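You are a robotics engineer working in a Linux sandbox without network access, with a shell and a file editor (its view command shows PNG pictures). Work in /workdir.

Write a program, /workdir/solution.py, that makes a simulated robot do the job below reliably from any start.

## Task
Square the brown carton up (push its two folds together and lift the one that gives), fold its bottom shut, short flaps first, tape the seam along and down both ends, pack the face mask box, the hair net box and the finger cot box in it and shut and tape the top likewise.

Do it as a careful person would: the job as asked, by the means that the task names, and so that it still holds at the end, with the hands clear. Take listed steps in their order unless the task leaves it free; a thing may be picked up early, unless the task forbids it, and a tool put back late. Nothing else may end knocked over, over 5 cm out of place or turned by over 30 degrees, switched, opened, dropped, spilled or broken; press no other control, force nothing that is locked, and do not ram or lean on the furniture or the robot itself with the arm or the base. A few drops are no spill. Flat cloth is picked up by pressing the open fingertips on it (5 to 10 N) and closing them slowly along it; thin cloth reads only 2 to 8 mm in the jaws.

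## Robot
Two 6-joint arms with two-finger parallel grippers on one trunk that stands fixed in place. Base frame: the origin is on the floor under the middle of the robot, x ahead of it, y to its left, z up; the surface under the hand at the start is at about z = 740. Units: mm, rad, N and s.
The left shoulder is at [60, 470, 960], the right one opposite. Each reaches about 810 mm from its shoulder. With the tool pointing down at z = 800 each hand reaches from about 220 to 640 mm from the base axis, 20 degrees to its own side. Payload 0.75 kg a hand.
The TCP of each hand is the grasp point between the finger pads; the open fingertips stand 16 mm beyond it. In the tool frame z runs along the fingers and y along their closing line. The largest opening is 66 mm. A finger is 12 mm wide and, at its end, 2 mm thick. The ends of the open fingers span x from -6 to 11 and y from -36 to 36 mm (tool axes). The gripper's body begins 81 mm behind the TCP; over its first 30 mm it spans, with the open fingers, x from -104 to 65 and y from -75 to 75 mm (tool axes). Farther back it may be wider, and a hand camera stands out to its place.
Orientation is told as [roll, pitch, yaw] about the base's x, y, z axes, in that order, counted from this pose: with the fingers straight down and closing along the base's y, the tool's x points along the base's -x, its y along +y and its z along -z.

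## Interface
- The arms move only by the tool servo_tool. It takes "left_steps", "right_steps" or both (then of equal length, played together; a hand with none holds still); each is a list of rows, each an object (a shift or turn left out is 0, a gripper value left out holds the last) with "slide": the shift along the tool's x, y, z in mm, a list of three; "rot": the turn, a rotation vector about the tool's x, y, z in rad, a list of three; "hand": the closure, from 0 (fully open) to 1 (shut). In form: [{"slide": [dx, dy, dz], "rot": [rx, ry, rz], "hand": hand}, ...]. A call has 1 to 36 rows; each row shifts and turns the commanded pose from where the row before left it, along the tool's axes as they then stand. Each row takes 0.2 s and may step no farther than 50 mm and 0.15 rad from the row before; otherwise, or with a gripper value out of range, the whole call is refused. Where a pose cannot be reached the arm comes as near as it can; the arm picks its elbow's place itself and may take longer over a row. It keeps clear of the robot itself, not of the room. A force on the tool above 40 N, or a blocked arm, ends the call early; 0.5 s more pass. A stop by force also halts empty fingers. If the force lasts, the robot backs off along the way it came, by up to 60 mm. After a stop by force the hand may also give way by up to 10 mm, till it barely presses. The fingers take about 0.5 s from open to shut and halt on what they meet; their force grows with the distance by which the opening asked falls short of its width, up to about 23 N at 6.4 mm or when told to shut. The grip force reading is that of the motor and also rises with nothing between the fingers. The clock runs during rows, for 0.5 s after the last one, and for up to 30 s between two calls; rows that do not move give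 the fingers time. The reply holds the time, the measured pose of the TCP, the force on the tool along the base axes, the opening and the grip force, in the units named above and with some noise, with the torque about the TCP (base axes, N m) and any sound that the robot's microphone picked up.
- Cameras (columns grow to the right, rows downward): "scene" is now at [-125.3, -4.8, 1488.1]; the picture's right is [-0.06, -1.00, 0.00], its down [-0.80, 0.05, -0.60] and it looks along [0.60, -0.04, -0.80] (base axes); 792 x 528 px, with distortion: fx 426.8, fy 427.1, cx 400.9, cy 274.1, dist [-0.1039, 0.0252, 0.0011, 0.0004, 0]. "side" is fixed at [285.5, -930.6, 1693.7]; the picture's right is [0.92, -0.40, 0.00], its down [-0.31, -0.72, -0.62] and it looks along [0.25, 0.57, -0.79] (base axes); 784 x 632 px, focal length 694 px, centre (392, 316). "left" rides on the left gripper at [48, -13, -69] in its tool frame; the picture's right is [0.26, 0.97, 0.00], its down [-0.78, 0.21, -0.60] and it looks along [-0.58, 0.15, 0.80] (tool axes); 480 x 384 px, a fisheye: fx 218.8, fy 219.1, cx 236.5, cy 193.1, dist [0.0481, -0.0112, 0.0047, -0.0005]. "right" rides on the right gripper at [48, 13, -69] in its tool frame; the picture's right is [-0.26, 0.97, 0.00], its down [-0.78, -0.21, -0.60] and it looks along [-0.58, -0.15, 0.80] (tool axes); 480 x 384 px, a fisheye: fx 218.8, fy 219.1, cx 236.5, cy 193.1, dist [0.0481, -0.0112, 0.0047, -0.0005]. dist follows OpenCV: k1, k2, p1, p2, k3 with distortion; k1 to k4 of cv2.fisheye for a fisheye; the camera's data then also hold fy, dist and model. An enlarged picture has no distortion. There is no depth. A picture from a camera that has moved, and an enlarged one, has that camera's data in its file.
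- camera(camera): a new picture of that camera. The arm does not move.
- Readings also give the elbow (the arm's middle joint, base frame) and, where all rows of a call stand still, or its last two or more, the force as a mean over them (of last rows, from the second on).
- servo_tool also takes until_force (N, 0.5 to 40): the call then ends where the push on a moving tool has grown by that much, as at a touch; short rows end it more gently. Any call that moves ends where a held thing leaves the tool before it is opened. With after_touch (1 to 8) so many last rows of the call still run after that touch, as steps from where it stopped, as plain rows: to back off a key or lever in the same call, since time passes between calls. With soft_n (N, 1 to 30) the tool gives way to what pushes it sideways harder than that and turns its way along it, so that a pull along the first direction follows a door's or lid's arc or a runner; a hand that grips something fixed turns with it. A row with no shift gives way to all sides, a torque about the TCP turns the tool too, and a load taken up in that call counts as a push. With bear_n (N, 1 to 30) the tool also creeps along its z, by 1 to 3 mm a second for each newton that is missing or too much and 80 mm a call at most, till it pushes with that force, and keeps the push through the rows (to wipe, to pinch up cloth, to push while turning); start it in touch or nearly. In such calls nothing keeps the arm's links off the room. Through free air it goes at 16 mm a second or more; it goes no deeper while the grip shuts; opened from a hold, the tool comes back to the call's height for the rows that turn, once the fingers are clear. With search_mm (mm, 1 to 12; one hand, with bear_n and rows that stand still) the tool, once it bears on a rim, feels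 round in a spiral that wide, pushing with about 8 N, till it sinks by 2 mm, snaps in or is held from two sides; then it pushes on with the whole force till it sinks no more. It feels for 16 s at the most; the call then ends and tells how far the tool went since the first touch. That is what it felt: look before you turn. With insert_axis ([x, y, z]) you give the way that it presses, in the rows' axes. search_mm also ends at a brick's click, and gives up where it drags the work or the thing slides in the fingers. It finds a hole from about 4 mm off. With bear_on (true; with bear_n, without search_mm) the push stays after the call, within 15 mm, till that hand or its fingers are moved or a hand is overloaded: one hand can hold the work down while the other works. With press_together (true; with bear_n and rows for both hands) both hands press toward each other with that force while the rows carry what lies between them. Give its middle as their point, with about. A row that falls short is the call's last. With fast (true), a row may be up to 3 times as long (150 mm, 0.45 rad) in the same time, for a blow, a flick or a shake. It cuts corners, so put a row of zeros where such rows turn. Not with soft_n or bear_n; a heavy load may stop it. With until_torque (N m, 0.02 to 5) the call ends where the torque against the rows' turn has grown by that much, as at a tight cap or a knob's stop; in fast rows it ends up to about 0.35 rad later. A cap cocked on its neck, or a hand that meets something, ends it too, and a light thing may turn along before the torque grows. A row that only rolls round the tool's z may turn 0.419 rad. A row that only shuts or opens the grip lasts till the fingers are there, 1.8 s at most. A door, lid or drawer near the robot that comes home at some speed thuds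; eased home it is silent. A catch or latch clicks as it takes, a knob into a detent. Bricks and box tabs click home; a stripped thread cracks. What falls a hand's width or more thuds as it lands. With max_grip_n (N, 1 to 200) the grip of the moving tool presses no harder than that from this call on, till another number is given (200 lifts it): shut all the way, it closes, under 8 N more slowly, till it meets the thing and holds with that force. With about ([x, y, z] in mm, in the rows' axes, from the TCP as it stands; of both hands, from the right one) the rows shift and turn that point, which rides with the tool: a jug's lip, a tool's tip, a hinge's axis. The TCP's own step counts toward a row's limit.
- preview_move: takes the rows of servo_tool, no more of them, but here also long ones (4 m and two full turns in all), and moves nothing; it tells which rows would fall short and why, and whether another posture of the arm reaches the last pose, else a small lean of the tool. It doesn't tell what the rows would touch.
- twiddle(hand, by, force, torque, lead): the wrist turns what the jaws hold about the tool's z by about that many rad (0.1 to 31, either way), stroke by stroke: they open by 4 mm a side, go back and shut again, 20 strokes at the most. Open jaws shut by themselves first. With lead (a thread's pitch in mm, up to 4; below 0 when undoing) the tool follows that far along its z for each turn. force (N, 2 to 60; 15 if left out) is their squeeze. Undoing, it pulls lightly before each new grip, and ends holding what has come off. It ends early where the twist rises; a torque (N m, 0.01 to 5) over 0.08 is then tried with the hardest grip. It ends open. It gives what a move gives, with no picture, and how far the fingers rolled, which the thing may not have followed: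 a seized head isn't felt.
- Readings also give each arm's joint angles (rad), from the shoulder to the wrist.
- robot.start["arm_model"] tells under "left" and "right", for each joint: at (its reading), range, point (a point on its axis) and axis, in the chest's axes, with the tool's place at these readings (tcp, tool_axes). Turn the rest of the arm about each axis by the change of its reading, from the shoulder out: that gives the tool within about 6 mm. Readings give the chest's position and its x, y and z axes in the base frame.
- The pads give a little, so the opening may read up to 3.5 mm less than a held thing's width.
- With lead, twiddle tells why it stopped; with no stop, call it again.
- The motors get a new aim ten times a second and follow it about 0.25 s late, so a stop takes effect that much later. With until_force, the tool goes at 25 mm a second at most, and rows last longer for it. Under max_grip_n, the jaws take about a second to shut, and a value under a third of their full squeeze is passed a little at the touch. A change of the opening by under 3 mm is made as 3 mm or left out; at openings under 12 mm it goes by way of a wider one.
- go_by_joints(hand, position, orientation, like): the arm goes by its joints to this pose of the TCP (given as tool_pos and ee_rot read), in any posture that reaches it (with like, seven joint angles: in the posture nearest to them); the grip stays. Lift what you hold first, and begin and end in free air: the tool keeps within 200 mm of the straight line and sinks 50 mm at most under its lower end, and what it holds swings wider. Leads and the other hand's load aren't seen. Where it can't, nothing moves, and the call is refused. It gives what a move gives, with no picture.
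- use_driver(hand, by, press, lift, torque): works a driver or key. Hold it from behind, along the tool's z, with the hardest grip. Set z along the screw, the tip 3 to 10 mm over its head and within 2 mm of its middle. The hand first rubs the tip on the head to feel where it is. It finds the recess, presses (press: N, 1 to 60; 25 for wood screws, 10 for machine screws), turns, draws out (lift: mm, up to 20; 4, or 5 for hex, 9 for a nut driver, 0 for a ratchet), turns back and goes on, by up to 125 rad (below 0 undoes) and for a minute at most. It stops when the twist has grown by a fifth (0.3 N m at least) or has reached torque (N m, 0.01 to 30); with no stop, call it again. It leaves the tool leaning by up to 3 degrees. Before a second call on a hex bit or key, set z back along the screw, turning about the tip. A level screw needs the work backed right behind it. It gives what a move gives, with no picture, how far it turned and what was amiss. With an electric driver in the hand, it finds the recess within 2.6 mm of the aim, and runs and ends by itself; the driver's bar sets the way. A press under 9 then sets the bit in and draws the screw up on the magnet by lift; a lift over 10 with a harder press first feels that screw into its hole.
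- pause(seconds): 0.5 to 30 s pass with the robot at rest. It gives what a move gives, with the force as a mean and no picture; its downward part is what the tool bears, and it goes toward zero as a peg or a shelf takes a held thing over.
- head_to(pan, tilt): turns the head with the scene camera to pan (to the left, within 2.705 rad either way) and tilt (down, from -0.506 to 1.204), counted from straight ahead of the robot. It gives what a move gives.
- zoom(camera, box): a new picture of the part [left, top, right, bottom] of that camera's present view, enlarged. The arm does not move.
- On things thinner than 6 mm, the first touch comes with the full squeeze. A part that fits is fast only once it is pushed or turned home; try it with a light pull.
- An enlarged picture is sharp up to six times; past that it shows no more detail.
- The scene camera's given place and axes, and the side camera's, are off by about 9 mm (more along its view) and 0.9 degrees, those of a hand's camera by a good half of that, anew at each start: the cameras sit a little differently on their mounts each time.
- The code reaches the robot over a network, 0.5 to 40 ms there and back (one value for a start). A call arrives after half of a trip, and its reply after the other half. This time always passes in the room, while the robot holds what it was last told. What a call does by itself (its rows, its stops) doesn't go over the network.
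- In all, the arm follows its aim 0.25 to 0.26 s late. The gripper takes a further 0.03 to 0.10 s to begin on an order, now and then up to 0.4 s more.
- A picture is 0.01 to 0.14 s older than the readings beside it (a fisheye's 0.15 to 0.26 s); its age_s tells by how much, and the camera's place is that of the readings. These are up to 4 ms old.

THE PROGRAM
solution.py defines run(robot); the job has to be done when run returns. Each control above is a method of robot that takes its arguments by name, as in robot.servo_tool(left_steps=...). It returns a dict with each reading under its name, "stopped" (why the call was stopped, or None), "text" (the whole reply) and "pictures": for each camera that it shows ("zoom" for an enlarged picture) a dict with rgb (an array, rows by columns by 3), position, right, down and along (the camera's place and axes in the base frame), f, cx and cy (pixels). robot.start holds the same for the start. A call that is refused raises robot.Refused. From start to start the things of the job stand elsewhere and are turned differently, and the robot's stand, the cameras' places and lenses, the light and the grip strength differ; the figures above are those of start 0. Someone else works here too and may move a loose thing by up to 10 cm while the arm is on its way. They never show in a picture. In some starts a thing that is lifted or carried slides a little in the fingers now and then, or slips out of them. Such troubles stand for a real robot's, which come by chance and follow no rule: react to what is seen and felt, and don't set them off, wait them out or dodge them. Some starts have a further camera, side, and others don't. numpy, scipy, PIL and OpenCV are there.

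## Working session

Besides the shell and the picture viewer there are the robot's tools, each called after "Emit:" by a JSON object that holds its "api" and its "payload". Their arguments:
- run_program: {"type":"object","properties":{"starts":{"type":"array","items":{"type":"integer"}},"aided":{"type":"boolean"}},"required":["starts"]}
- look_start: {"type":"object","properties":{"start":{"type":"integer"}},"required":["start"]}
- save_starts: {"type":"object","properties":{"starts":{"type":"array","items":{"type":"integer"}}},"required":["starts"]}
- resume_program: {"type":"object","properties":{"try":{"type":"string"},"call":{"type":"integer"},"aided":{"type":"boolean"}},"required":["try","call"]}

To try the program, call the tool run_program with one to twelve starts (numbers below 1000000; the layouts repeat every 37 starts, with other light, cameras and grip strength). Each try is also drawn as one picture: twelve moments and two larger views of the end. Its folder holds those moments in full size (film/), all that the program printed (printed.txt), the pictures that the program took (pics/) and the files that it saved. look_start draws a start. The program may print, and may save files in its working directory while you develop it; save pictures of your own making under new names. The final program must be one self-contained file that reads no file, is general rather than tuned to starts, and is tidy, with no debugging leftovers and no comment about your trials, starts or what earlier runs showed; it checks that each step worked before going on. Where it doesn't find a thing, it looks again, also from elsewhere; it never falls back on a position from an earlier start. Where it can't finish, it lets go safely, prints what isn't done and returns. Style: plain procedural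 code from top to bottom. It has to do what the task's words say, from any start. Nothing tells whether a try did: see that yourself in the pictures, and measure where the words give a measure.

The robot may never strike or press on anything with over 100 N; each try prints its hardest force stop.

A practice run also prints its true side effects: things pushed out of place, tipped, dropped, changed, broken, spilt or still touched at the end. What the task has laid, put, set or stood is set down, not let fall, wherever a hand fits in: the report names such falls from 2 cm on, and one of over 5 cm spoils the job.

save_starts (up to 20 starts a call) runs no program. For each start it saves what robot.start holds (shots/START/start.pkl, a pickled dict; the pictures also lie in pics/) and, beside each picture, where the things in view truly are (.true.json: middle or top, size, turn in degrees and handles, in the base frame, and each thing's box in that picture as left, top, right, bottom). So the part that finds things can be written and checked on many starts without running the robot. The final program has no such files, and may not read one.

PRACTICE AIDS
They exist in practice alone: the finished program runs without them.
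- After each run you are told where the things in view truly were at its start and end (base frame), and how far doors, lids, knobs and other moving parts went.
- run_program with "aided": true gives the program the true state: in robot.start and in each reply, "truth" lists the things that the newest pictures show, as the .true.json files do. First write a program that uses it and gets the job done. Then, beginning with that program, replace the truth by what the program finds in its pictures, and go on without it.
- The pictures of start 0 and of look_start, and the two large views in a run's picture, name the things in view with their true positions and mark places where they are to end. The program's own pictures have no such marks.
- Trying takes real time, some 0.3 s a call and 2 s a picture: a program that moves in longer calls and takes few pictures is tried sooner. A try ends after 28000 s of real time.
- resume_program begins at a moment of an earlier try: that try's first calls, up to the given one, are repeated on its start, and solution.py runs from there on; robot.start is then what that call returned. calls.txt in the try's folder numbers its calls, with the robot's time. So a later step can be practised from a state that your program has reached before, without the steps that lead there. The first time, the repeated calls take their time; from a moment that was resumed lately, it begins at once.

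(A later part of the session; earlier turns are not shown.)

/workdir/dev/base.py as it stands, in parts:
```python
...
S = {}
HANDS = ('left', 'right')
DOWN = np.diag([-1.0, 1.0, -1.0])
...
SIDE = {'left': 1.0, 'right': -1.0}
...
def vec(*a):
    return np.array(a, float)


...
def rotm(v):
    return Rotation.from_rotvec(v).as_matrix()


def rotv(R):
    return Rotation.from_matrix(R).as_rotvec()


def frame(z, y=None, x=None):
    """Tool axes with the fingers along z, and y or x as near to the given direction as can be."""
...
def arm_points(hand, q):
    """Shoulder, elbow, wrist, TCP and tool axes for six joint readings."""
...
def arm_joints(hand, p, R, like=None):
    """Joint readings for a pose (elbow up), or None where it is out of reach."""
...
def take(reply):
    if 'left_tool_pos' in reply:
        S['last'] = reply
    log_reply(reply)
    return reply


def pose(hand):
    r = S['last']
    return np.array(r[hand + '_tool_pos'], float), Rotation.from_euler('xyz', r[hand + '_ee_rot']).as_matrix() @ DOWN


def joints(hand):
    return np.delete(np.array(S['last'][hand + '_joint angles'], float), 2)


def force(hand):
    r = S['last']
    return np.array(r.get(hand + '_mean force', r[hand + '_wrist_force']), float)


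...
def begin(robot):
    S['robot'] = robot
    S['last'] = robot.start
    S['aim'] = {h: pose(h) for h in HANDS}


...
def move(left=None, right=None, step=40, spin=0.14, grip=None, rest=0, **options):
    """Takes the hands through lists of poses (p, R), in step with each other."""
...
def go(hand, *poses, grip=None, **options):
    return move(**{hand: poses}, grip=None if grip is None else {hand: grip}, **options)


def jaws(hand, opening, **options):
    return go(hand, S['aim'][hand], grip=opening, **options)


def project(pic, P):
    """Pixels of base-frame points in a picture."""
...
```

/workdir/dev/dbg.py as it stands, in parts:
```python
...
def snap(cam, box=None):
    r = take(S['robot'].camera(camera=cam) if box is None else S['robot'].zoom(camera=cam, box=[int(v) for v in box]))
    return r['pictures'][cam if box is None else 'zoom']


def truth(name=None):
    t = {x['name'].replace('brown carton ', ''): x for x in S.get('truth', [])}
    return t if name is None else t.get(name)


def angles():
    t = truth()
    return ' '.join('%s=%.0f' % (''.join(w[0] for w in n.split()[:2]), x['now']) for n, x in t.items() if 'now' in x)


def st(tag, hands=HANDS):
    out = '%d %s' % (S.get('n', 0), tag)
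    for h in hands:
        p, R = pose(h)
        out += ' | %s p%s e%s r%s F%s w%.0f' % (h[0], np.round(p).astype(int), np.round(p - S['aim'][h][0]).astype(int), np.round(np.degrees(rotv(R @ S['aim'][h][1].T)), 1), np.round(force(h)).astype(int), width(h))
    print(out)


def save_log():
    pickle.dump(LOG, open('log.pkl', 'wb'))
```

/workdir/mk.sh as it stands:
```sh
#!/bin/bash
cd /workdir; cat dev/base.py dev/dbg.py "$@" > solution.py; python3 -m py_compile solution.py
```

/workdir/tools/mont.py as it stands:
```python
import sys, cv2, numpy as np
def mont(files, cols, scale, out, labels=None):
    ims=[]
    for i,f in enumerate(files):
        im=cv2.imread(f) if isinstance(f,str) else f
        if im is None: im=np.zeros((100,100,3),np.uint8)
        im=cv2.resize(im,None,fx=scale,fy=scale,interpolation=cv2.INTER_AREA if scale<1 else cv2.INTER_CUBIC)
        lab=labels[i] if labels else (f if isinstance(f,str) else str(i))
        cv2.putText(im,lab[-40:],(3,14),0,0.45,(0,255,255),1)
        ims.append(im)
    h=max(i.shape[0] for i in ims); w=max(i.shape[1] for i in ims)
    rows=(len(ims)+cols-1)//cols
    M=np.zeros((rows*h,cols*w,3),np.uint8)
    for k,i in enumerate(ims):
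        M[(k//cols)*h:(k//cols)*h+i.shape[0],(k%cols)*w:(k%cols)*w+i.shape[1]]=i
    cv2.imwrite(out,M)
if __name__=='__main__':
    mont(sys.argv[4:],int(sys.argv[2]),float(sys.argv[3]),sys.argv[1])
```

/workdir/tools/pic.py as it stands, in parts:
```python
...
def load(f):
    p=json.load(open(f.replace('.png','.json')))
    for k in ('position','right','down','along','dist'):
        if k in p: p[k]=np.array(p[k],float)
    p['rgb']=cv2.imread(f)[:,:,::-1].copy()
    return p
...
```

View /workdir/view/m.png

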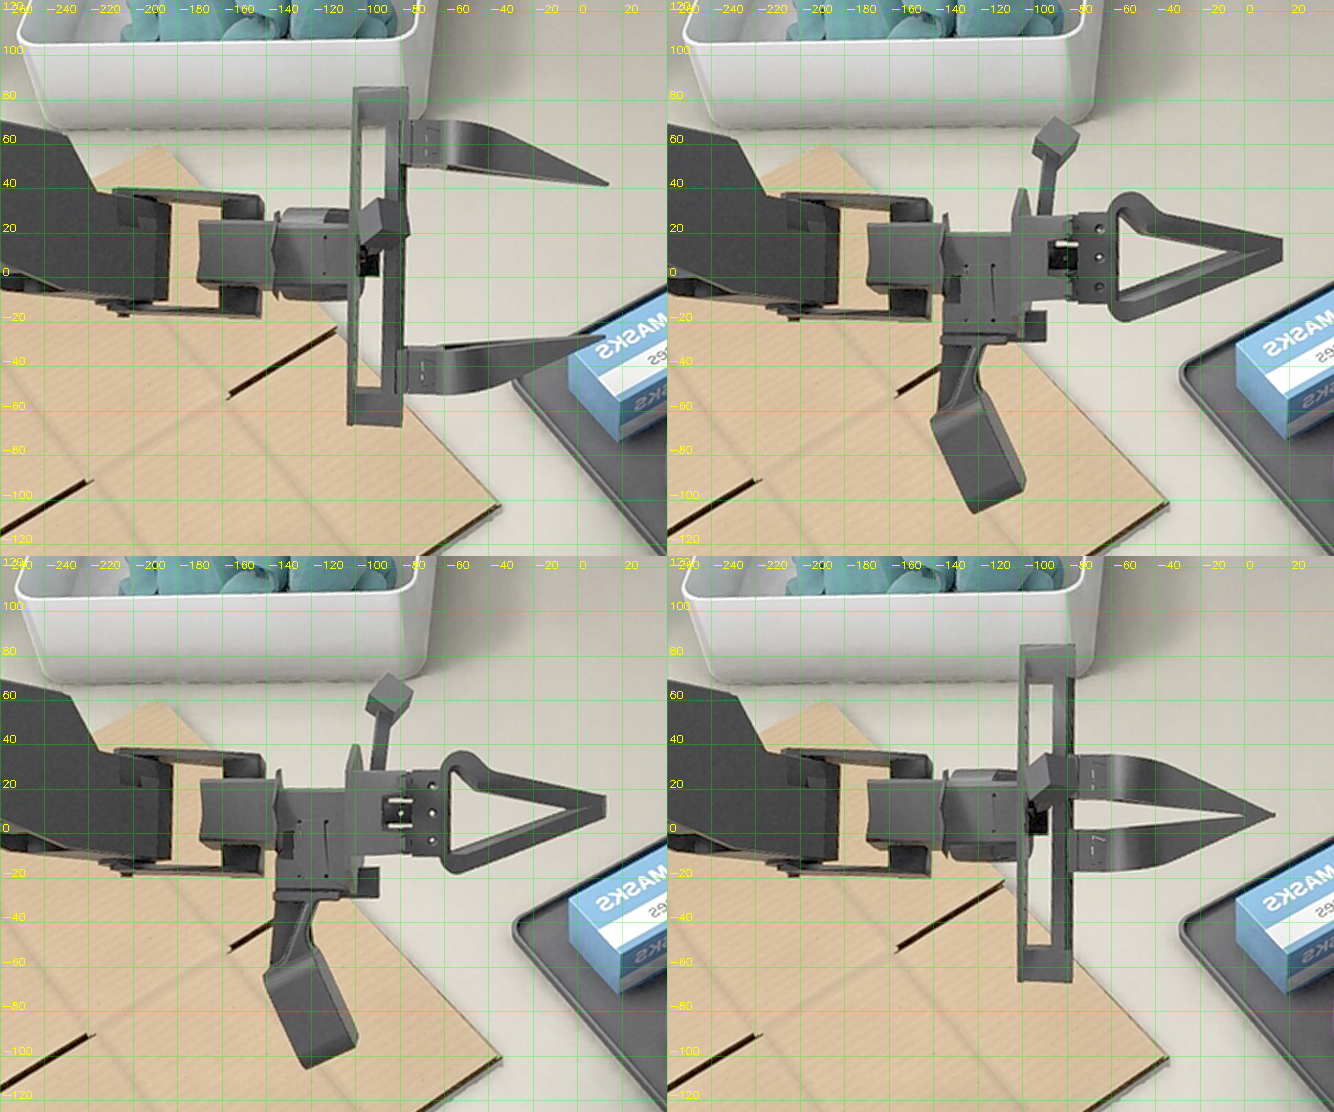

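```bash
cd /workdir
cat >> dev/dbg.py <<'E'

def view(c, half=170, cam='side'):
    u = project(S['robot'].start['pictures'][cam] if cam in S['robot'].start.get('pictures', {}) else S.setdefault('cam_' + cam, None) or S.__setitem__('cam_' + cam, snap(cam)) or S['cam_' + cam], c)
    return snap(cam, [max(0, u[0] - half), max(0, u[1] - half * 0.8), min(784, u[0] + half), min(632 if cam == 'side' else 528, u[1] + half * 0.8)])


def tip(p, R, off=(2.5, 0, 16)):
    return np.asarray(p, float) - R @ np.array(off, float), R

E
cat > dev/e2.py <<'E'
def run(robot):
    begin(robot)
    cx, yl, yr = 403, 35, -375
    RL = frame(vec(0, -1, -1.1), x=-Z)
    RR = frame(vec(0, 1, -1.1), x=-Z)
    move([tip(vec(cx, yl + 25, 900), RL)], [tip(vec(cx, yr - 20, 900), RR)], grip={'left': 40, 'right': 40})
    move([tip(vec(cx, yl + 25, 770), RL)], [tip(vec(cx, yr - 20, 770), RR)], step=25)
    st('above')
    for z in (755, 748, 744, 740, 736):
        move([tip(vec(cx, yl + 20, z), RL)], [tip(vec(cx, yr - 20, z), RR)], step=5, rest=2)
        st('z%d' % z)
    view(vec(cx, -170, 780), 220)
    for d in (5, 0, -5, -10, -15):
        move([tip(vec(cx, yl + d, 740), RL)], [tip(vec(cx, yr - d, 740), RR)], step=5, rest=2)
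        st('d%d %s' % (d, angles()))
    view(vec(cx, -170, 780), 220)
    for a in (5, 10, 20, 35, 50, 70, 90):
        t = math.radians(a)
        move([tip(vec(cx, yl - 10, 740), RL)], [tip(vec(cx, -205 - 160 * math.cos(t), 740 + 160 * math.sin(t)), RR)], step=8, rest=2)
        if a in (20, 50, 90):
            view(vec(cx, -170, 780), 220)
        st('a%d %s' % (a, angles()))
    go('right', tip(vec(cx, -330, 950), RR), step=10)
    view(vec(cx, -170, 780), 220)
    st('free ' + angles())
    take(robot.pause(seconds=5))
    st('free ' + angles())
    save_log()
E
./mk.sh dev/e2.py
```

```text
(no output)
```

Emit:
{"api": "run_program", "payload": {"starts": [0], "aided": true}}

```text
start 0: the program ran to its end; ended at 40 s after 27 calls; force stops 0; side effects: carton left is still touched; picture: runs/007_start0/film.png
truly, at the start (base frame, mm): face mask box middle [514.0, 204.0, 765.0], turned -106.0 degrees; brown carton inside top [358.0, -85.0, 828.0], turned -90.0 degrees; hair net box middle [429.0, 228.0, 763.0], turned -106.0 degrees; finger cot box middle [346.0, 251.0, 761.0], turned -106.0 degrees; brown carton left bottom flap middle [313.0, -50.0, 749.0], turned to 0.0 degrees (shut 90.0, open 0.0); brown carton front bottom flap middle [309.0, -85.0, 742.0], turned to 0.0 degrees (shut 90.0, open 0.0); brown carton left wall middle [403.0, -50.0, 749.0], turned to 2.0 degrees (shut 90.0, open 0.0); order tray middle [429.0, 228.0, 745.0], turned -106.0 degrees; brown carton back bottom flap middle [309.0, -255.0, 752.0], turned to 0.0 degrees (shut 90.0, open 0.0); brown carton back wall middle [403.0, -255.0, 752.0], turned to 178.0 degrees (shut 90.0, open 0.0); brown carton right bottom flap middle [313.0, -290.0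, 745.0], turned to -0.0 degrees (shut 90.0, open 0.0); brown carton left top flap middle [493.0, -50.0, 749.0], turned to 0.0 degrees (shut 90.0, open 0.0); brown carton front top flap middle [497.0, -85.0, 742.0], turned to 0.0 degrees (shut 90.0, open 0.0); brown carton right wall middle [403.0, -290.0, 745.0], turned to 2.0 degrees (shut 90.0, open 0.0); brown carton back top flap middle [497.0, -255.0, 752.0], turned to 0.0 degrees (shut 90.0, open 0.0); brown carton right top flap middle [493.0, -290.0, 745.0], turned to -0.0 degrees (shut 90.0, open 0.0)
truly, at the end (base frame, mm): face mask box middle [514.0, 204.0, 765.0], turned -106.0 degrees; brown carton inside top [355.0, -98.0, 828.0], turned -89.0 degrees; hair net box middle [429.0, 228.0, 763.0], turned -106.0 degrees; finger cot box middle [346.0, 251.0, 761.0], turned -106.0 degrees; brown carton left wall middle [399.0, -62.0, 749.0], turned to 2.0 degrees (shut 90.0, open 0.0); brown carton left top flap middle [489.0, -60.0, 749.0], turned to 0.0 degrees (shut 90.0, open 0.0); brown carton left bottom flap middle [309.0, -64.0, 749.0], turned to 0.0 degrees (shut 90.0, open 0.0); brown carton front top flap middle [494.0, -95.0, 742.0], turned to 0.0 degrees (shut 90.0, open 0.0); brown carton front bottom flap middle [306.0, -99.0, 742.0], turned to 0.0 degrees (shut 90.0, open 0.0); order tray middle [429.0, 228.0, 745.0], turned -106.0 degrees; brown carton right wall middle [405.0, -302.0, 745.0], turned to 2.0 degrees (shut 90.0, open 0.0); brown carton back wall middle [404.0, -267.0, 752.0], turned to 178.0 degrees (shut 90.0, open 0.0); brown carton right bottom flap middle [315.0, -304.0, 745.0], turned to -0.0 degrees (shut 90.0, open 0.0); brown carton right top flap middle [495.0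, -300.0, 745.0], turned to -0.0 degrees (shut 90.0, open 0.0); brown carton back bottom flap middle [310.0, -269.0, 752.0], turned to 0.0 degrees (shut 90.0, open 0.0); brown carton back top flap middle [498.0, -265.0, 752.0], turned to 0.0 degrees (shut 90.0, open 0.0)
truly, parts that move: brown carton left bottom flap turns from 90 (shut) to 0 (open) degrees: 0 at the start, 0 to 0 on the way, 0 at the end; brown carton front bottom flap turns from 90 (shut) to 0 (open) degrees: 0 at the start, 0 to 0 on the way, 0 at the end; brown carton left wall turns from 90 (shut) to 0 (open) degrees: 2 at the start, 2 to 2 on the way, 2 at the end; brown carton back bottom flap turns from 90 (shut) to 0 (open) degrees: 0 at the start, 0 to 0 on the way, 0 at the end; brown carton back wall turns from 90 (shut) to 0 (open) degrees: 178 at the start, 178 to 178 on the way, 178 at the end; brown carton right bottom flap turns from 90 (shut) to 0 (open) degrees: -0 at the start, -0 to -0 on the way, -0 at the end; brown carton left top flap turns from 90 (shut) to 0 (open) degrees: 0 at the start, 0 to 0 on the way, 0 at the end; brown carton front top flap turns from 90 (shut) to 0 (open) degrees: 0 at the start, 0 to 0 on the way, 0 at the end
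0 | l p[416  54 760] e[13 10  6] r[-0.4 -0.4  1.3] F[-5 12 10] w40 | r p[ 420 -390  771] e[16 -6 18] r[ 2.  -3.5 -1. ] F[-5 -8 30] w39
11 d-5 lw=2 rw=2 rt=-0 lt=0 bw=178 lb=0 rb=-0 bt=0 ft=0 fb=0 | l p[418  50 760] e[14 11  7] r[-0.3 -0.5  1.5] F[-5 11 10] w40 | r p[ 421 -387  771] e[18 -8 17] r[ 1.8 -3.6 -1.5] F[-3 -8 27] w39
12 d-10 lw=2 rw=2 rt=-0 lt=0 bw=178 lb=0 bt=0 rb=-0 ft=0 fb=0 bb=0 | l p[418  47 760] e[16 13  6] r[-0.3 -0.5  1.7] F[-5 12 10] w40 | r p[ 423 -383  771] e[20 -9 17] r[ 1.6 -3.8 -1.8] F[-1 -8 27] w40
13 d-15 rw=2 lw=2 rt=-0 bw=178 lt=0 bt=0 rb=-0 lb=0 ft=0 bb=0 fb=0 | l p[414  34 760] e[11  5  6] r[-0.5 -0.5  1.1] F[-3  7  7] w40 | r p[ 424 -378  771] e[21 -9 17] r[ 1.6 -4.  -1.8] F[ 0 -8 26] w40
15 a5 rw=2 lw=2 rt=-0 bw=178 lt=0 rb=-0 bt=0 lb=0 ft=0 bb=0 fb=0 | l p[412  33 760] e[ 9 -1  7] r[-0.7 -0.5  1.1] F[3 1 5] w40 | r p[ 416 -373  772] e[13  0  5] r[ 1.2 -2.  -0.6] F[ 6 -2  7] w41
16 a10 rw=2 lw=2 bw=178 rt=-0 lt=0 rb=-0 bt=0 lb=0 bb=0 ft=0 fb=0 | l p[412  33 760] e[ 9 -1  7] r[-0.8 -0.4  1.1] F[3 0 6] w40 | r p[ 405 -369  778] e[ 2  2 -4] r[ 1.2  0.2 -0.2] F[ 4 -1 -3] w40
18 a20 rw=2 lw=2 bw=178 lt=0 rt=-0 rb=-0 lb=0 bt=0 bb=0 ft=0 fb=0 | l p[412  33 760] e[ 9 -1  7] r[-0.8 -0.4  1.1] F[3 0 5] w40 | r p[ 403 -362  804] e[ 0  2 -4] r[ 1.1  0.4 -0.1] F[ 4 -1 -4] w40
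19 a35 lw=2 rw=2 bw=178 lt=0 rt=-0 rb=-0 lb=0 bt=0 ft=0 bb=0 fb=0 | l p[412  33 760] e[ 9 -1  7] r[-0.8 -0.3  1.1] F[ 3 -1  5] w40 | r p[ 402 -344  840] e[-1  1 -5] r[ 1.1  0.7 -0.2] F[ 3  0 -3] w40
21 a50 lw=2 lt=0 rw=2 bw=178 lb=0 ft=0 rb=-0 rt=-0 bb=0 bt=0 fb=0 | l p[412  33 760] e[ 9 -1  7] r[-0.8 -0.3  1.1] F[ 3 -1  4] w39 | r p[ 399 -316  869] e[-4  0 -7] r[ 0.9  1.3 -0.2] F[-1  0 -4] w40
22 a70 lw=2 lt=0 lb=0 bw=178 ft=0 rw=2 fb=0 bb=0 bt=0 rb=-0 rt=-0 | l p[412  33 760] e[ 9 -1  7] r[-0.8 -0.3  1.1] F[ 3 -1  4] w39 | r p[ 399 -269  897] e[-4 -1 -7] r[0.7 1.6 0. ] F[ 0  0 -4] w40
24 a90 lw=2 lt=0 lb=0 ft=0 fb=0 bw=178 rw=2 bt=0 bb=0 rt=-0 rb=-0 | l p[412  33 760] e[ 9 -1  7] r[-0.8 -0.3  1.1] F[ 3 -1  4] w39 | r p[ 400 -216  912] e[-3 -2 -1] r[0.5 0.5 0.1] F[-4 -2  0] w40
26 free lw=2 lt=0 lb=0 ft=0 fb=0 rw=2 bw=178 rb=-0 rt=-0 bb=0 bt=0 | l p[412  33 760] e[ 9 -1  7] r[-0.8 -0.4  1.2] F[2 0 4] w39 | r p[ 400 -335  955] e[-3  4 -8] r[1.1 1.8 0. ] F[ 0  1 -4] w40
27 free lw=2 lt=0 lb=0 ft=0 fb=0 rw=2 bw=178 rb=-0 rt=-0 bb=0 bt=0 | l p[412  33 760] e[ 9 -1  7] r[-0.8 -0.4  1.2] F[ 3 -1  4] w39 | r p[ 400 -336  957] e[-3  3 -7] r[ 1.1  1.5 -0. ] F[ 0  1 -3] w40
```

```bash
cd /workdir; head -9 runs/007_start0/printed.txt | cut -c1-200; python3 tools/mont.py view/m.png 2 0.9 $(ls runs/007_start0/pics/*zoom.png | head -2)
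```

```text
2 above | l p[403  66 789] e[ 0 -3  5] r[-0.3 -0.2 -0.2] F[-1  0  2] w40 | r p[ 404 -400  785] e[1 4 2] r[ 1.2  0.1 -0.1] F[0 1 3] w40
3 z755 | l p[403  66 771] e[0 2 2] r[0.1 0.2 0.4] F[-3  3  3] w40 | r p[ 404 -395  775] e[1 9 6] r[ 1.7 -0.6  0.7] F[-5  2 13] w39
4 z748 | l p[404  65 764] e[1 1 2] r[0.1 0.2 0.4] F[-3  3  3] w40 | r p[ 405 -394  773] e[ 2 10 12] r[ 2.  -1.3  1.1] F[-9  0 23] w39
5 z744 | l p[403  66 760] e[0 2 2] r[-0.   0.2  0.3] F[-3  3  3] w40 | r p[ 408 -394  773] e[ 5 10 15] r[ 2.2 -1.9  1.1] F[-11   0  27] w38
6 z740 | l p[404  65 760] e[1 1 7] r[-0.4 -0.   0.1] F[-6  9 10] w41 | r p[ 410 -394  772] e[ 7 10 19] r[ 2.3 -2.5  1.2] F[-11   0  31] w39
7 z736 | l p[405  65 760] e[ 2  1 10] r[-0.6  0.2  0.2] F[-9 13 18] w41 | r p[ 413 -394  772] e[10  9 22] r[ 2.4 -3.1  1.2] F[-11   0  35] w39
9 d5 rw=2 lw=2 rt=-0 lt=0 bw=178 lb=0 rb=-0 bt=0 ft=0 fb=0 | l p[414  58 760] e[11  9  6] r[-0.4 -0.3  1.2] F[-6 13 11] w41 | r p[ 418 -392  771] e[15 -3 18] r[ 2.2 -3.4 -0.4] F[-7 -6 31] w39
10 d0 lw=2 rw=2 rt=-0 lt=0 bw=178 lb=0 rb=-0 bt=0 ft=0 fb=0 | l p[416  54 760] e[13 10  6] r[-0.4 -0.4  1.3] F[-5 12 10] w40 | r p[ 420 -390  771] e[16 -6 18] r[ 2.  -3.5 -1. ] F[-5 -8 30] w39
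11 d-5 lw=2 rw=2 rt=-0 lt=0 bw=178 lb=0 rb=-0 bt=0 ft=0 fb=0 | l p[418  50 760] e[14 11  7] r[-0.3 -0.5  1.5] F[-5 11 10] w40 | r p[ 421 -387  771] e[18 -8 17] r[ 1.8 -3.6 -1.5] F[-3 -8 27] w39
```

View /workdir/view/m.png

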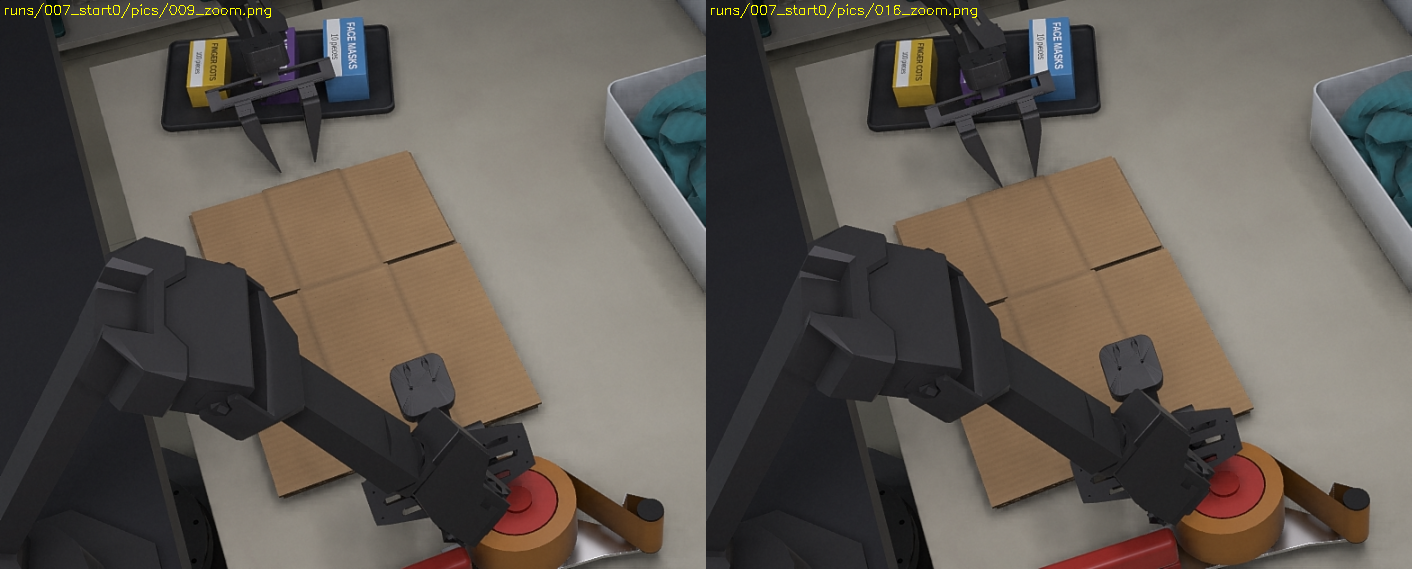

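```bash
cd /workdir; cat >> dev/base.py <<'E'

def jacobian(hand, q):
    p, R = arm_points(hand, q)[3:]
    J = np.zeros((6, 6))
    for i in range(6):
        p2, R2 = arm_points(hand, q + 1e-5 * np.eye(6)[i])[3:]
        J[:3, i], J[3:, i] = (p2 - p) / 1e-5, rotv(R2 @ R.T) / 1e-5
    return J

E
python3 - <<'E'
from tools.pic import *
import pickle
np.set_printoptions(precision=3,suppress=True,linewidth=150)
L=pickle.load(open('runs/007_start0/log.pkl','rb'))
for h in HANDS:
    A=[];B=[]
    for r,aim in L:
        if 'left_tool_pos' not in r: continue
        S['last']=r; q=joints(h); qc=arm_joints(h,*aim[h],q); J=jacobian(h,q); J[:3]/=1000
        tau=J.T@np.r_[force(h),r[h+'_ft_torque']]
        A.append(q-qc);B.append(tau)
    A=np.array(A);B=np.array(B)
    for j in range(6):
        k=np.polyfit(A[:,j],B[:,j],1); print(h,j,k,np.std(B[:,j]-np.polyval(k,A[:,j])).round(3),A[:,j].min().round(3),A[:,j].max().round(3))
E
```

```text
left 0 [58.346 -0.111] 0.402 -0.037 0.006
left 1 [105.966  -1.515] 1.161 -0.023 -0.005
left 2 [164.022   0.288] 0.254 -0.015 0.009
left 3 [92.904  0.341] 0.273 -0.008 0.002
left 4 [172.999   0.229] 0.281 -0.002 0.012
left 5 [ 7.414 -0.013] 0.025 -0.006 0.013
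right 0 [83.412 -0.193] 0.454 -0.034 0.015
right 1 [210.83   -3.106] 1.617 -0.043 0.024
right 2 [148.088  -0.507] 0.437 -0.026 0.017
right 3 [63.232 -1.354] 0.181 0.013 0.034
right 4 [86.206 -0.916] 0.693 0.002 0.043
right 5 [25.292  0.286] 0.119 -0.036 -0.006
```

```bash
cd /workdir; cat >> dev/base.py <<'E'

def jump(hand, p, R, like=None):
    """Goes by the joints to a pose."""
    q = arm_joints(hand, p, R, like)
    rpy = Rotation.from_matrix(R @ DOWN).as_euler('xyz')
    S['aim'][hand] = (p, R)
    return take(S['robot'].go_by_joints(hand=hand, position=[float(v) for v in p], orientation=[float(v) for v in rpy], like=[float(v) for v in np.insert(q, 2, 0)]))

E
cat > dev/e3.py <<'E'
def run(robot):
    begin(robot)
    rng = np.random.default_rng(0)
    print(jump('right', vec(400, -350, 950), DOWN)['text'][:200]); st('j', ['right'])
    jump('left', vec(400, 300, 950), DOWN); st('j', ['left'])
    for i in range(24):
        w = {}
        for h in HANDS:
            w[h] = [(vec(380, 300 * SIDE[h], 960) + rng.uniform(-70, 70, 3), rotm(rng.uniform(-.4, .4, 3)) @ DOWN)]
        move(**w, rest=2)
    st('end')
    jump('right', vec(600, -300, 800), DOWN); st('j', ['right'])
    jaws('right', 0)
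    for f in (2, 5):
        go('right', (vec(600, -300, 740), DOWN), step=3, until_force=f); st('touch', ['right'])
        print(S['last']['text'][:300])
        go('right', S['aim']['right'], rest=2); st('rest', ['right'])
        for k in range(3):
            p, R = S['aim']['right']; go('right', (p - 3 * Z, R), rest=2); st('press', ['right'])
        go('right', (vec(600, -300, 800), DOWN), rest=2); st('up', ['right'])
    go('right', (vec(600, -300, 765), DOWN), rest=2); st('near', ['right'])
    go('right', S['aim']['right'], rest=15, bear_n=4); st('bear', ['right']); print(S['last']['text'][:300])
    go('right', S['aim']['right'], rest=2); st('rest', ['right'])
    go('right', (vec(600, -300, 800), DOWN), rest=2); st('up', ['right'])
    save_log()
E
./mk.sh dev/e3.py
```

```text
(no output)
```

Emit:
{"api": "run_program", "payload": {"starts": [9]}}

```text
start 9: the program ran to its end; ended at 74 s after 44 calls; force stops 0; side effects: none; picture: runs/008_start9/film.png
truly, at the start (base frame, mm): brown carton middle [353.0, -135.0, 742.0], turned -90.0 degrees; face mask box middle [252.0, 187.0, 765.0], turned 87.0 degrees; brown carton inside top [308.0, -135.0, 828.0], turned -90.0 degrees; hair net box middle [340.0, 183.0, 763.0], turned 87.0 degrees; finger cot box middle [426.0, 179.0, 761.0], turned 87.0 degrees; brown carton back wall middle [353.0, -305.0, 752.0], turned to 178.0 degrees (shut 90.0, open 0.0); brown carton left wall middle [353.0, -100.0, 749.0], turned to 2.0 degrees (shut 90.0, open 0.0); brown carton front top flap middle [447.0, -135.0, 742.0], turned to 0.0 degrees (shut 90.0, open 0.0); brown carton back top flap middle [447.0, -305.0, 752.0], turned to 0.0 degrees (shut 90.0, open 0.0); brown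 carton left top flap middle [443.0, -100.0, 749.0], turned to 0.0 degrees (shut 90.0, open 0.0); brown carton front bottom flap middle [259.0, -135.0, 742.0], turned to 0.0 degrees (shut 90.0, open 0.0); brown carton back bottom flap middle [259.0, -305.0, 752.0], turned to 0.0 degrees (shut 90.0, open 0.0); brown carton left bottom flap middle [263.0, -100.0, 749.0], turned to 0.0 degrees (shut 90.0, open 0.0); order tray middle [340.0, 183.0, 745.0], turned 87.0 degrees; red tape gun middle [373.0, -550.0, 769.0], turned 0.0 degrees
truly, at the end (base frame, mm): brown carton middle [353.0, -135.0, 742.0], turned -90.0 degrees; face mask box middle [252.0, 187.0, 765.0], turned 87.0 degrees; brown carton inside top [308.0, -135.0, 828.0], turned -90.0 degrees; hair net box middle [340.0, 183.0, 763.0], turned 87.0 degrees; finger cot box middle [426.0, 179.0, 761.0], turned 87.0 degrees; brown carton back top flap middle [447.0, -305.0, 752.0], turned to 0.0 degrees (shut 90.0, open 0.0); brown carton right top flap middle [443.0, -340.0, 745.0], turned to -0.0 degrees (shut 90.0, open 0.0); brown carton front top flap middle [447.0, -135.0, 742.0], turned to 0.0 degrees (shut 90.0, open 0.0); laundry tub middle [822.0, -230.0, 782.0], turned -90.0 degrees; teal t-shirt middle [814.0, -207.0, 788.0], its own corners (two of the hem, then the upper outer ends) [[720.0, -216.0, 749.0], [824.0, -188.0, 746.0], [733.0, -336.0, 756.0], [745.0, -148.0, 745.0]], the middle of its top edge [924.0, -240.0, 749.0], 12% lying open; brown carton back wall middle [353.0, -305.0, 752.0], turned to 178.0 degrees (shut 90.0, open 0.0); brown carton left top flap middle [443.0, -100.0, 749.0], turned to 0.0 degrees (shut 90.0, open 0.0); order tray middle [340.0, 183.0, 745.0], turned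 87.0 degrees; brown carton left wall middle [353.0, -100.0, 749.0], turned to 2.0 degrees (shut 90.0, open 0.0); red tape gun middle [373.0, -550.0, 769.0], turned 0.0 degrees; brown carton back bottom flap middle [259.0, -305.0, 752.0], turned to 0.0 degrees (shut 90.0, open 0.0)
truly, parts that move: brown carton back wall turns from 90 (shut) to 0 (open) degrees: 178 at the start, 178 to 178 on the way, 178 at the end; brown carton left wall turns from 90 (shut) to 0 (open) degrees: 2 at the start, 2 to 2 on the way, 2 at the end; brown carton front top flap turns from 90 (shut) to 0 (open) degrees: 0 at the start, 0 to 0 on the way, 0 at the end; brown carton back top flap turns from 90 (shut) to 0 (open) degrees: 0 at the start, 0 to 0 on the way, 0 at the end; brown carton left top flap turns from 90 (shut) to 0 (open) degrees: 0 at the start, 0 to 0 on the way, 0 at the end; brown carton front bottom flap turns from 90 (shut) to 0 (open) degrees: 0 at the start, 0 to 0 on the way, 0 at the end; brown carton back bottom flap turns from 90 (shut) to 0 (open) degrees: 0 at the start, 0 to 0 on the way, 0 at the end; brown carton left bottom flap turns from 90 (shut) to 0 (open) degrees: 0 at the start, 0 to 0 on the way, 0 at the end
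] r[-0.6  1.7  0.5] F[5 2 1] w66
27 j | r p[ 593 -299  789] e[ -7   1 -11] r[-0.2  1.4  0.5] F[-9 -3  1] w66
STOP 29 stopped in row 9 (right hand): the force on the tool changed by as much as was asked; the commanded pose now lies on the row's line, as far along as the tool got
29 touch | r p[ 595 -299  771] e[0 0 0] r[0. 0. 0.] F[ 0  1 -1] w0
t: 54.6
left_tool_pos: [427.0, 291.4, 1020.5]
left_ee_rot: [0.393, -0.015, 0.194]
left_wrist_force: [1.0, 0.6, 0.7]
left_ft_torque: [-0.05, 0.01, -0.01]
left_grip_width: 65.9
left_grasp_force: 0.2
left_joint angles: [0.59, 0.342, 0.0, 1.288, -0.29, 1.778, 0.764]
left_elbow: [190.0, 383.1, 1223.1]
ri
30 rest | r p[ 595 -299  771] e[0 0 0] r[0. 0. 0.] F[ 1  0 -1] w0
31 press | r p[ 595 -299  771] e[0 0 3] r[0. 0. 0.] F[-6 -2  0] w0
32 press | r p[ 597 -299  771] e[2 0 6] r[ 0.1 -0.6 -0. ] F[1 1 1] w0
33 press | r p[ 596 -299  770] e[2 0 7] r[ 0.1 -0.5 -0. ] F[-5 -2  1] w0
34 up | r p[ 595 -299  789] e[ -5   1 -11] r[-0.3  1.3  0.4] F[-1  0 -3] w0
STOP 35 stopped in row 5 (right hand): the force on the tool changed by as much as was asked; the commanded pose now lies on the row's line, as far along as the tool got
35 touch | r p[ 598 -298  790] e[0 0 0] r[0. 0. 0.] F[ 2  1 -1] w0
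t: 61.8
left_tool_pos: [426.9, 291.4, 1020.7]
left_ee_rot: [0.393, -0.015, 0.192]
left_wrist_force: [0.5, -0.2, 0.6]
left_ft_torque: [-0.01, 0.01, -0.02]
left_grip_width: 65.9
left_grasp_force: 0.1
left_joint angles: [0.592, 0.342, 0.0, 1.288, -0.291, 1.778, 0.764]
left_elbow: [190.0, 383.1, 1223.1]
36 rest | r p[ 598 -298  790] e[0 0 0] r[0. 0. 0.] F[2 1 0] w0
37 press | r p[ 599 -298  789] e[0 0 2] r[ 0.1 -0.2 -0. ] F[5 1 0] w0
38 press | r p[ 600 -298  788] e[1 0 4] r[ 0.1 -0.4 -0. ] F[1 0 1] w0
39 press | r p[ 600 -298  788] e[2 1 6] r[ 0.2 -0.5 -0. ] F[0 0 1] w0
40 up | r p[ 593 -300  788] e[ -7   0 -12] r[-0.4  1.7  0.3] F[ 1  1 -2] w0
41 near | r p[ 598 -298  766] e[-2  2  1] r[-0.1  0.5  0.3] F[-9 -3  1] w0
42 bear | r p[ 599 -298  755] e[ -1   2 -10] r[-0.1  0.4  0.3] F[-11  -3   5] w0
t: 72.2
left_tool_pos: [426.8, 291.4, 1020.6]
left_ee_rot: [0.393, -0.015, 0.192]
left_wrist_force: [-0.7, 0.3, -0.6]
left_mean force: [0.06, -0.08, 0.14]
left_ft_torque: [-0.05, 0.04, -0.01]
left_grip_width: 65.9
left_grasp_force: 0.1
left_joint angles: [0.592, 0.342, 0.0, 1.288, -0.291, 1.778, 0.7
43 rest | r p[ 599 -298  755] e[ -1   2 -10] r[-0.   0.4  0.3] F[-11  -3   5] w0
44 up | r p[ 595 -300  772] e[ -5   0 -28] r[-0.5  1.8  0.3] F[-1  0 -3] w0
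```

```bash
cd /workdir; head -8 runs/008_start9/printed.txt | cut -c1-200; python3 - <<'E'
from tools.pic import *
import pickle
np.set_printoptions(precision=3,suppress=True,linewidth=170)
L=pickle.load(open('runs/008_start9/log.pkl','rb'))[:27]
for h in HANDS:
    A=[];B=[];Q=[];E=[]
    for r,aim in L[2:26]:
        S['last']=r; q=joints(h); qc=arm_joints(h,*aim[h],q); J=jacobian(h,q); J[:3]/=1000
        tau=J.T@np.r_[force(h),r[h+'_ft_torque']]
        A.append(q-qc);B.append(tau);Q.append(qc);E.append(np.r_[pose(h)[0]-aim[h][0],np.degrees(rotv(pose(h)[1]@aim[h][1].T))])
    A=np.array(A);B=np.array(B);Q=np.array(Q);E=np.array(E)
    D=np.sign(np.diff(Q,axis=0))
    print(h,'err mean',E.mean(0),'sd',E.std(0))
    for j in range(6):
        k=np.polyfit(A[:,j],B[:,j],1); a=np.polyfit(D[:,j],A[1:,j],1); b=np.polyfit(D[:,j],B[1:,j],1)
        print(h,j,'kp',k,np.std(B[:,j]-np.polyval(k,A[:,j])).round(3),'dq vs dir',a*1000,(1000*np.std(A[1:,j]-np.polyval(a,D[:,j]))).round(1),'tau vs dir',b,np.std(B[1:,j]-np.polyval(b,D[:,j])).round(2))
E
```

```text
t: 1.2
left_tool_pos: [276.2, 87.8, 1079.4]
left_ee_rot: [0.019, 0.01, -0.002]
left_wrist_force: [0.1, -0.2, -0.5]
left_ft_torque: [0.07, -0.02, 0.03]
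left_grip_width: 65.9
left_grasp_force: 0.1
left_
left err mean [-1.749  1.039 -7.049  0.609  1.157  0.013] sd [2.174 1.904 2.957 0.222 0.411 0.224]
left 0 kp [19.619  0.004] 0.189 dq vs dir [-5.688  0.45 ] 2.5 tau vs dir [-0.138  0.016] 0.18
left 1 kp [13.771 -0.081] 0.417 dq vs dir [-6.535 13.253] 5.5 tau vs dir [-0.079  0.132] 0.4
left 2 kp [129.688  -1.062] 0.713 dq vs dir [-7.066  9.401] 3.8 tau vs dir [-1.095  0.189] 0.62
left 3 kp [-8.21   0.023] 0.134 dq vs dir [-3.749  0.697] 3.4 tau vs dir [0.035 0.01 ] 0.13
left 4 kp [-12.12    0.032] 0.743 dq vs dir [-0.376  0.774] 4.0 tau vs dir [ 0.384 -0.086] 0.67
left 5 kp [5.523 0.01 ] 0.034 dq vs dir [-5.381 -1.544] 3.7 tau vs dir [-0.045 -0.   ] 0.02
right err mean [-1.827 -0.763 -6.953 -0.645  1.185 -0.024] sd [2.172 2.067 2.885 0.249 0.381 0.346]
right 0 kp [20.288 -0.022] 0.218 dq vs dir [-5.018  0.147] 3.5 tau vs dir [-0.163 -0.039] 0.18
right 1 kp [-3.343  0.171] 0.383 dq vs dir [-6.899 16.032] 5.7 tau vs dir [0.009 0.112] 0.39
right 2 kp [141.395  -0.433] 0.908 dq vs dir [-6.811  4.21 ] 5.3 tau vs dir [-1.49   0.193] 0.39
right 3 kp [10.348 -0.017] 0.147 dq vs dir [-2.319 -0.441] 3.1 tau vs dir [ 0.013 -0.008] 0.14
right 4 kp [-95.183   0.476] 0.798 dq vs dir [-2.102  3.721] 3.8 tau vs dir [0.608 0.118] 0.66
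right 5 kp [ 5.777 -0.002] 0.037 dq vs dir [-5.941 -0.349] 5.7 tau vs dir [-0.048 -0.003] 0.03
```

```bash
cd /workdir
cat > dev/e2.py <<'E'
def run(robot):
    begin(robot)
    cx, yl, yr = 403, 35, -375
    RL = frame(vec(0, -1, -1.1), x=-Z)
    RR = frame(vec(0, 0.36, -1), x=-Z)
    move([tip(vec(cx, yl + 25, 900), RL)], [tip(vec(cx, yr - 20, 900), RR)], grip={'left': 40, 'right': 40})
    move([tip(vec(cx, yl + 25, 770), RL)], [tip(vec(cx, yr - 20, 770), RR)], step=25)
    for z in (750, 744):
        move([tip(vec(cx, yl + 20, z), RL)], [tip(vec(cx, yr - 20, z - 6), RR)], step=5, rest=2)
        st('z%d' % z)
    for d in (5, -5, -15):
        move([tip(vec(cx, yl + d, 745), RL)], [tip(vec(cx, yr - d, 739), RR)], step=5, rest=2)
        st('d%d %s' % (d, angles()[:12]))
    view(vec(cx, -170, 780), 220)
    for a in (5, 10, 20, 35, 50, 70, 90):
        t = math.radians(a)
        move([tip(vec(cx, yl - 10, 745), RL)], [tip(vec(cx, -205 - 160 * math.cos(t), 736 + 160 * math.sin(t)), RR)], step=8, rest=2)
        if a in (20, 50, 90):
            view(vec(cx, -170, 780), 220)
        st('a%d %s' % (a, truth('left wall')['now']))
    go('right', tip(vec(cx, -330, 950), RR), step=10)
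    view(vec(cx, -170, 780), 220)
    st('free ' + angles())
    take(robot.pause(seconds=5))
    st('free ' + angles())
    save_log()
E
./mk.sh dev/e2.py
```

```text
(no output)
```

Emit:
{"api": "run_program", "payload": {"starts": [0], "aided": true}}

```text
start 0: the program ran to its end; ended at 33 s after 21 calls; force stops 0; side effects: none; picture: runs/009_start0/film.png
truly, at the start (base frame, mm): face mask box middle [514.0, 204.0, 765.0], turned -106.0 degrees; brown carton inside top [358.0, -85.0, 828.0], turned -90.0 degrees; hair net box middle [429.0, 228.0, 763.0], turned -106.0 degrees; finger cot box middle [346.0, 251.0, 761.0], turned -106.0 degrees; brown carton left bottom flap middle [313.0, -50.0, 749.0], turned to 0.0 degrees (shut 90.0, open 0.0); brown carton front bottom flap middle [309.0, -85.0, 742.0], turned to 0.0 degrees (shut 90.0, open 0.0); brown carton left wall middle [403.0, -50.0, 749.0], turned to 2.0 degrees (shut 90.0, open 0.0); order tray middle [429.0, 228.0, 745.0], turned -106.0 degrees; brown carton back bottom flap middle [309.0, -255.0, 752.0], turned to 0.0 degrees (shut 90.0, open 0.0); brown carton back wall middle [403.0, -255.0, 752.0], turned to 178.0 degrees (shut 90.0, open 0.0); brown carton right bottom flap middle [313.0, -290.0, 745.0], turned to -0.0 degrees (shut 90.0, open 0.0); brown carton left top flap middle [493.0, -50.0, 749.0], turned to 0.0 degrees (shut 90.0, open 0.0); brown carton front top flap middle [497.0, -85.0, 742.0], turned to 0.0 degrees (shut 90.0, open 0.0); brown carton right wall middle [403.0, -290.0, 745.0], turned to 2.0 degrees (shut 90.0, open 0.0); brown carton back top flap middle [497.0, -255.0, 752.0], turned to 0.0 degrees (shut 90.0, open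 0.0); brown carton right top flap middle [493.0, -290.0, 745.0], turned to -0.0 degrees (shut 90.0, open 0.0)
truly, at the end (base frame, mm): face mask box middle [514.0, 204.0, 765.0], turned -106.0 degrees; brown carton inside top [386.0, -66.0, 829.0], turned -92.0 degrees; hair net box middle [429.0, 228.0, 763.0], turned -106.0 degrees; finger cot box middle [346.0, 251.0, 761.0], turned -106.0 degrees; brown carton left wall middle [432.0, -33.0, 749.0], turned to 2.0 degrees (shut 90.0, open 0.0); brown carton left top flap middle [522.0, -37.0, 748.0], turned to 0.3 degrees (shut 90.0, open 0.0); brown carton left bottom flap middle [342.0, -29.0, 748.0], turned to 0.2 degrees (shut 90.0, open 0.0); brown carton front top flap middle [525.0, -72.0, 742.0], turned to 0.0 degrees (shut 90.0, open 0.0); order tray middle [429.0, 228.0, 745.0], turned -106.0 degrees; brown carton front bottom flap middle [337.0, -64.0, 742.0], turned to 0.1 degrees (shut 90.0, open 0.0); brown carton right wall middle [422.0, -273.0, 745.0], turned to 2.0 degrees (shut 90.0, open 0.0); brown carton back wall middle [424.0, -238.0, 752.0], turned to 178.0 degrees (shut 90.0, open 0.0); brown carton right bottom flap middle [332.0, -269.0, 745.0], turned to -0.1 degrees (shut 90.0, open 0.0); brown carton back bottom flap middle [330.0, -234.0, 751.0], turned to 0.5 degrees (shut 90.0, open 0.0); brown carton right top flap middle [512.0, -277.0, 745.0], turned to -0.0 degrees (shut 90.0, open 0.0); brown carton back top flap middle [517.0, -242.0, 751.0], turned to 0.4 degrees (shut 90.0, open 0.0)
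truly, parts that move: brown carton left bottom flap turns from 90 (shut) to 0 (open) degrees: 0 at the start, 0 to 0.2 on the way, 0.2 at the end; brown carton front bottom flap turns from 90 (shut) to 0 (open) degrees: 0 at the start, 0 to 0.1 on the way, 0.1 at the end; brown carton left wall turns from 90 (shut) to 0 (open) degrees: 2 at the start, 2 to 2.1 on the way, 2 at the end; brown carton back bottom flap turns from 90 (shut) to 0 (open) degrees: 0 at the start, 0 to 0.5 on the way, 0.5 at the end; brown carton back wall turns from 90 (shut) to 0 (open) degrees: 178 at the start, 178 to 178 on the way, 178 at the end; brown carton right bottom flap turns from 90 (shut) to 0 (open) degrees: -0 at the start, -0.1 to -0 on the way, -0.1 at the end; brown carton left top flap turns from 90 (shut) to 0 (open) degrees: 0 at the start, 0 to 0.3 on the way, 0.3 at the end; brown carton front top flap turns from 90 (shut) to 0 (open) degrees: 0 at the start, 0 to 0 on the way, 0 at the end
3 z750 | l p[404  66 766] e[0 2 2] r[0.1 0.2 0.4] F[-3  3  3] w40 | r p[ 405 -394  762] e[2 4 2] r[ 1.1 -0.2 -0.3] F[1 0 2] w40
4 z744 | l p[404  65 760] e[1 1 2] r[-0.   0.2  0.3] F[-3  3  3] w40 | r p[ 405 -390  758] e[2 8 4] r[ 1.3 -0.4  0.3] F[-1  1  6] w40
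5 d5 rw=2 lw=2 rt | l p[404  51 761] e[0 2 2] r[-0.  -0.1 -0.1] F[-4  4  2] w40 | r p[ 406 -390  757] e[ 2 -7  2] r[ 1.1 -0.1 -0.9] F[-3 -8 10] w41
6 d-5 lw=2 rw=2 lt | l p[405  42 761] e[2 3 3] r[-0.1 -0.1  0.1] F[-4  4  3] w40 | r p[ 407 -389  757] e[  4 -16   2] r[ 0.8 -0.1 -1.9] F[ -4 -14  15] w41
7 d-15 lw=2 rw=2 rt | l p[410  39 762] e[ 7 10  3] r[ 0.2 -0.3  0.4] F[-8 15 11] w41 | r p[ 408 -387  757] e[  5 -24   2] r[ 0.5 -0.3 -2.6] F[ -5 -18  13] w41
9 a5 2.0 | l p[413  41 762] e[10  7  3] r[-0.  -0.3  0.8] F[-1  9  7] w41 | r p[ 404 -385  758] e[  1 -17  -8] r[ 0.1  0.4 -1.6] F[  1 -12  -4] w40
10 a10 2.0 | l p[414  41 762] e[11  7  3] r[-0.  -0.3  0.9] F[-1 10  8] w41 | r p[ 405 -384  772] e[  2 -19  -7] r[ 0.1  0.5 -1.8] F[  1 -12  -4] w40
12 a20 2.0 | l p[414  42 762] e[11  8  4] r[-0.  -0.3  1. ] F[-2 10  9] w41 | r p[ 404 -382  798] e[  1 -24  -9] r[-0.3  0.7 -2. ] F[ -1 -15  -3] w40
13 a35 2.0 | l p[418  45 762] e[15 11  3] r[-0.  -0.3  1.3] F[-2 13 10] w41 | r p[ 408 -374  835] e[  5 -35  -9] r[-0.9  0.4 -2.9] F[ -1 -20  -1] w40
15 a50 2.1 | l p[423  51 762] e[20 17  3] r[ 0.1 -0.3  2.1] F[-2 16 13] w41 | r p[ 416 -361  868] e[ 12 -50  -7] r[-1.7 -0.3 -4.1] F[ -2 -27   4] w40
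STOP 16 stopped in row 3 (right hand): the arm was blocked (hand on something outside); the commanded pose is now the measured one
16 a70 2.0 | l p[424  52 762] e[0 0 0] r[0. 0. 0.] F[-1  1  2] w40 | r p[ 420 -359  874] e[0 0 0] r[0. 0. 0.] F[2 0 2] w40
STOP 17 stopped in row 13 (right hand): the arm was blocked (hand on something outside); the commanded pose is now the measured one
18 a90 2.0 | l p[437  65 762] e[0 0 0] r[0. 0. 0.] F[0 1 1] w40 | r p[ 431 -342  888] e[0 0 0] r[0. 0. 0.] F[1 1 2] w40
20 free lw=2 lt=0 lb=0 ft=0 fb=0 rw=2 bw=178 rb=-0 bb=0 rt=-0 bt=0 | l p[437  65 762] e[0 0 0] r[0. 0. 0.] F[0 1 1] w40 | r p[ 397 -333  956] e[ -6   0 -10] r[-0.2  1.5  0.3] F[ 0  1 -3] w40
21 free lw=2 lt=0 lb=0 ft=0 fb=0 rw=2 bw=178 rb=-0 bb=0 rt=-0 bt=0 | l p[437  65 762] e[0 0 0] r[0. 0. 0.] F[0 0 0] w40 | r p[ 398 -333  958] e[-5  0 -8] r[-0.1  1.3  0.1] F[ 0  1 -3] w40
```

```bash
cd /workdir; python3 tools/mont.py view/m.png 2 0.9 $(ls runs/009_start0/pics/*zoom.png | head -4)
```

```text
(no output)
```

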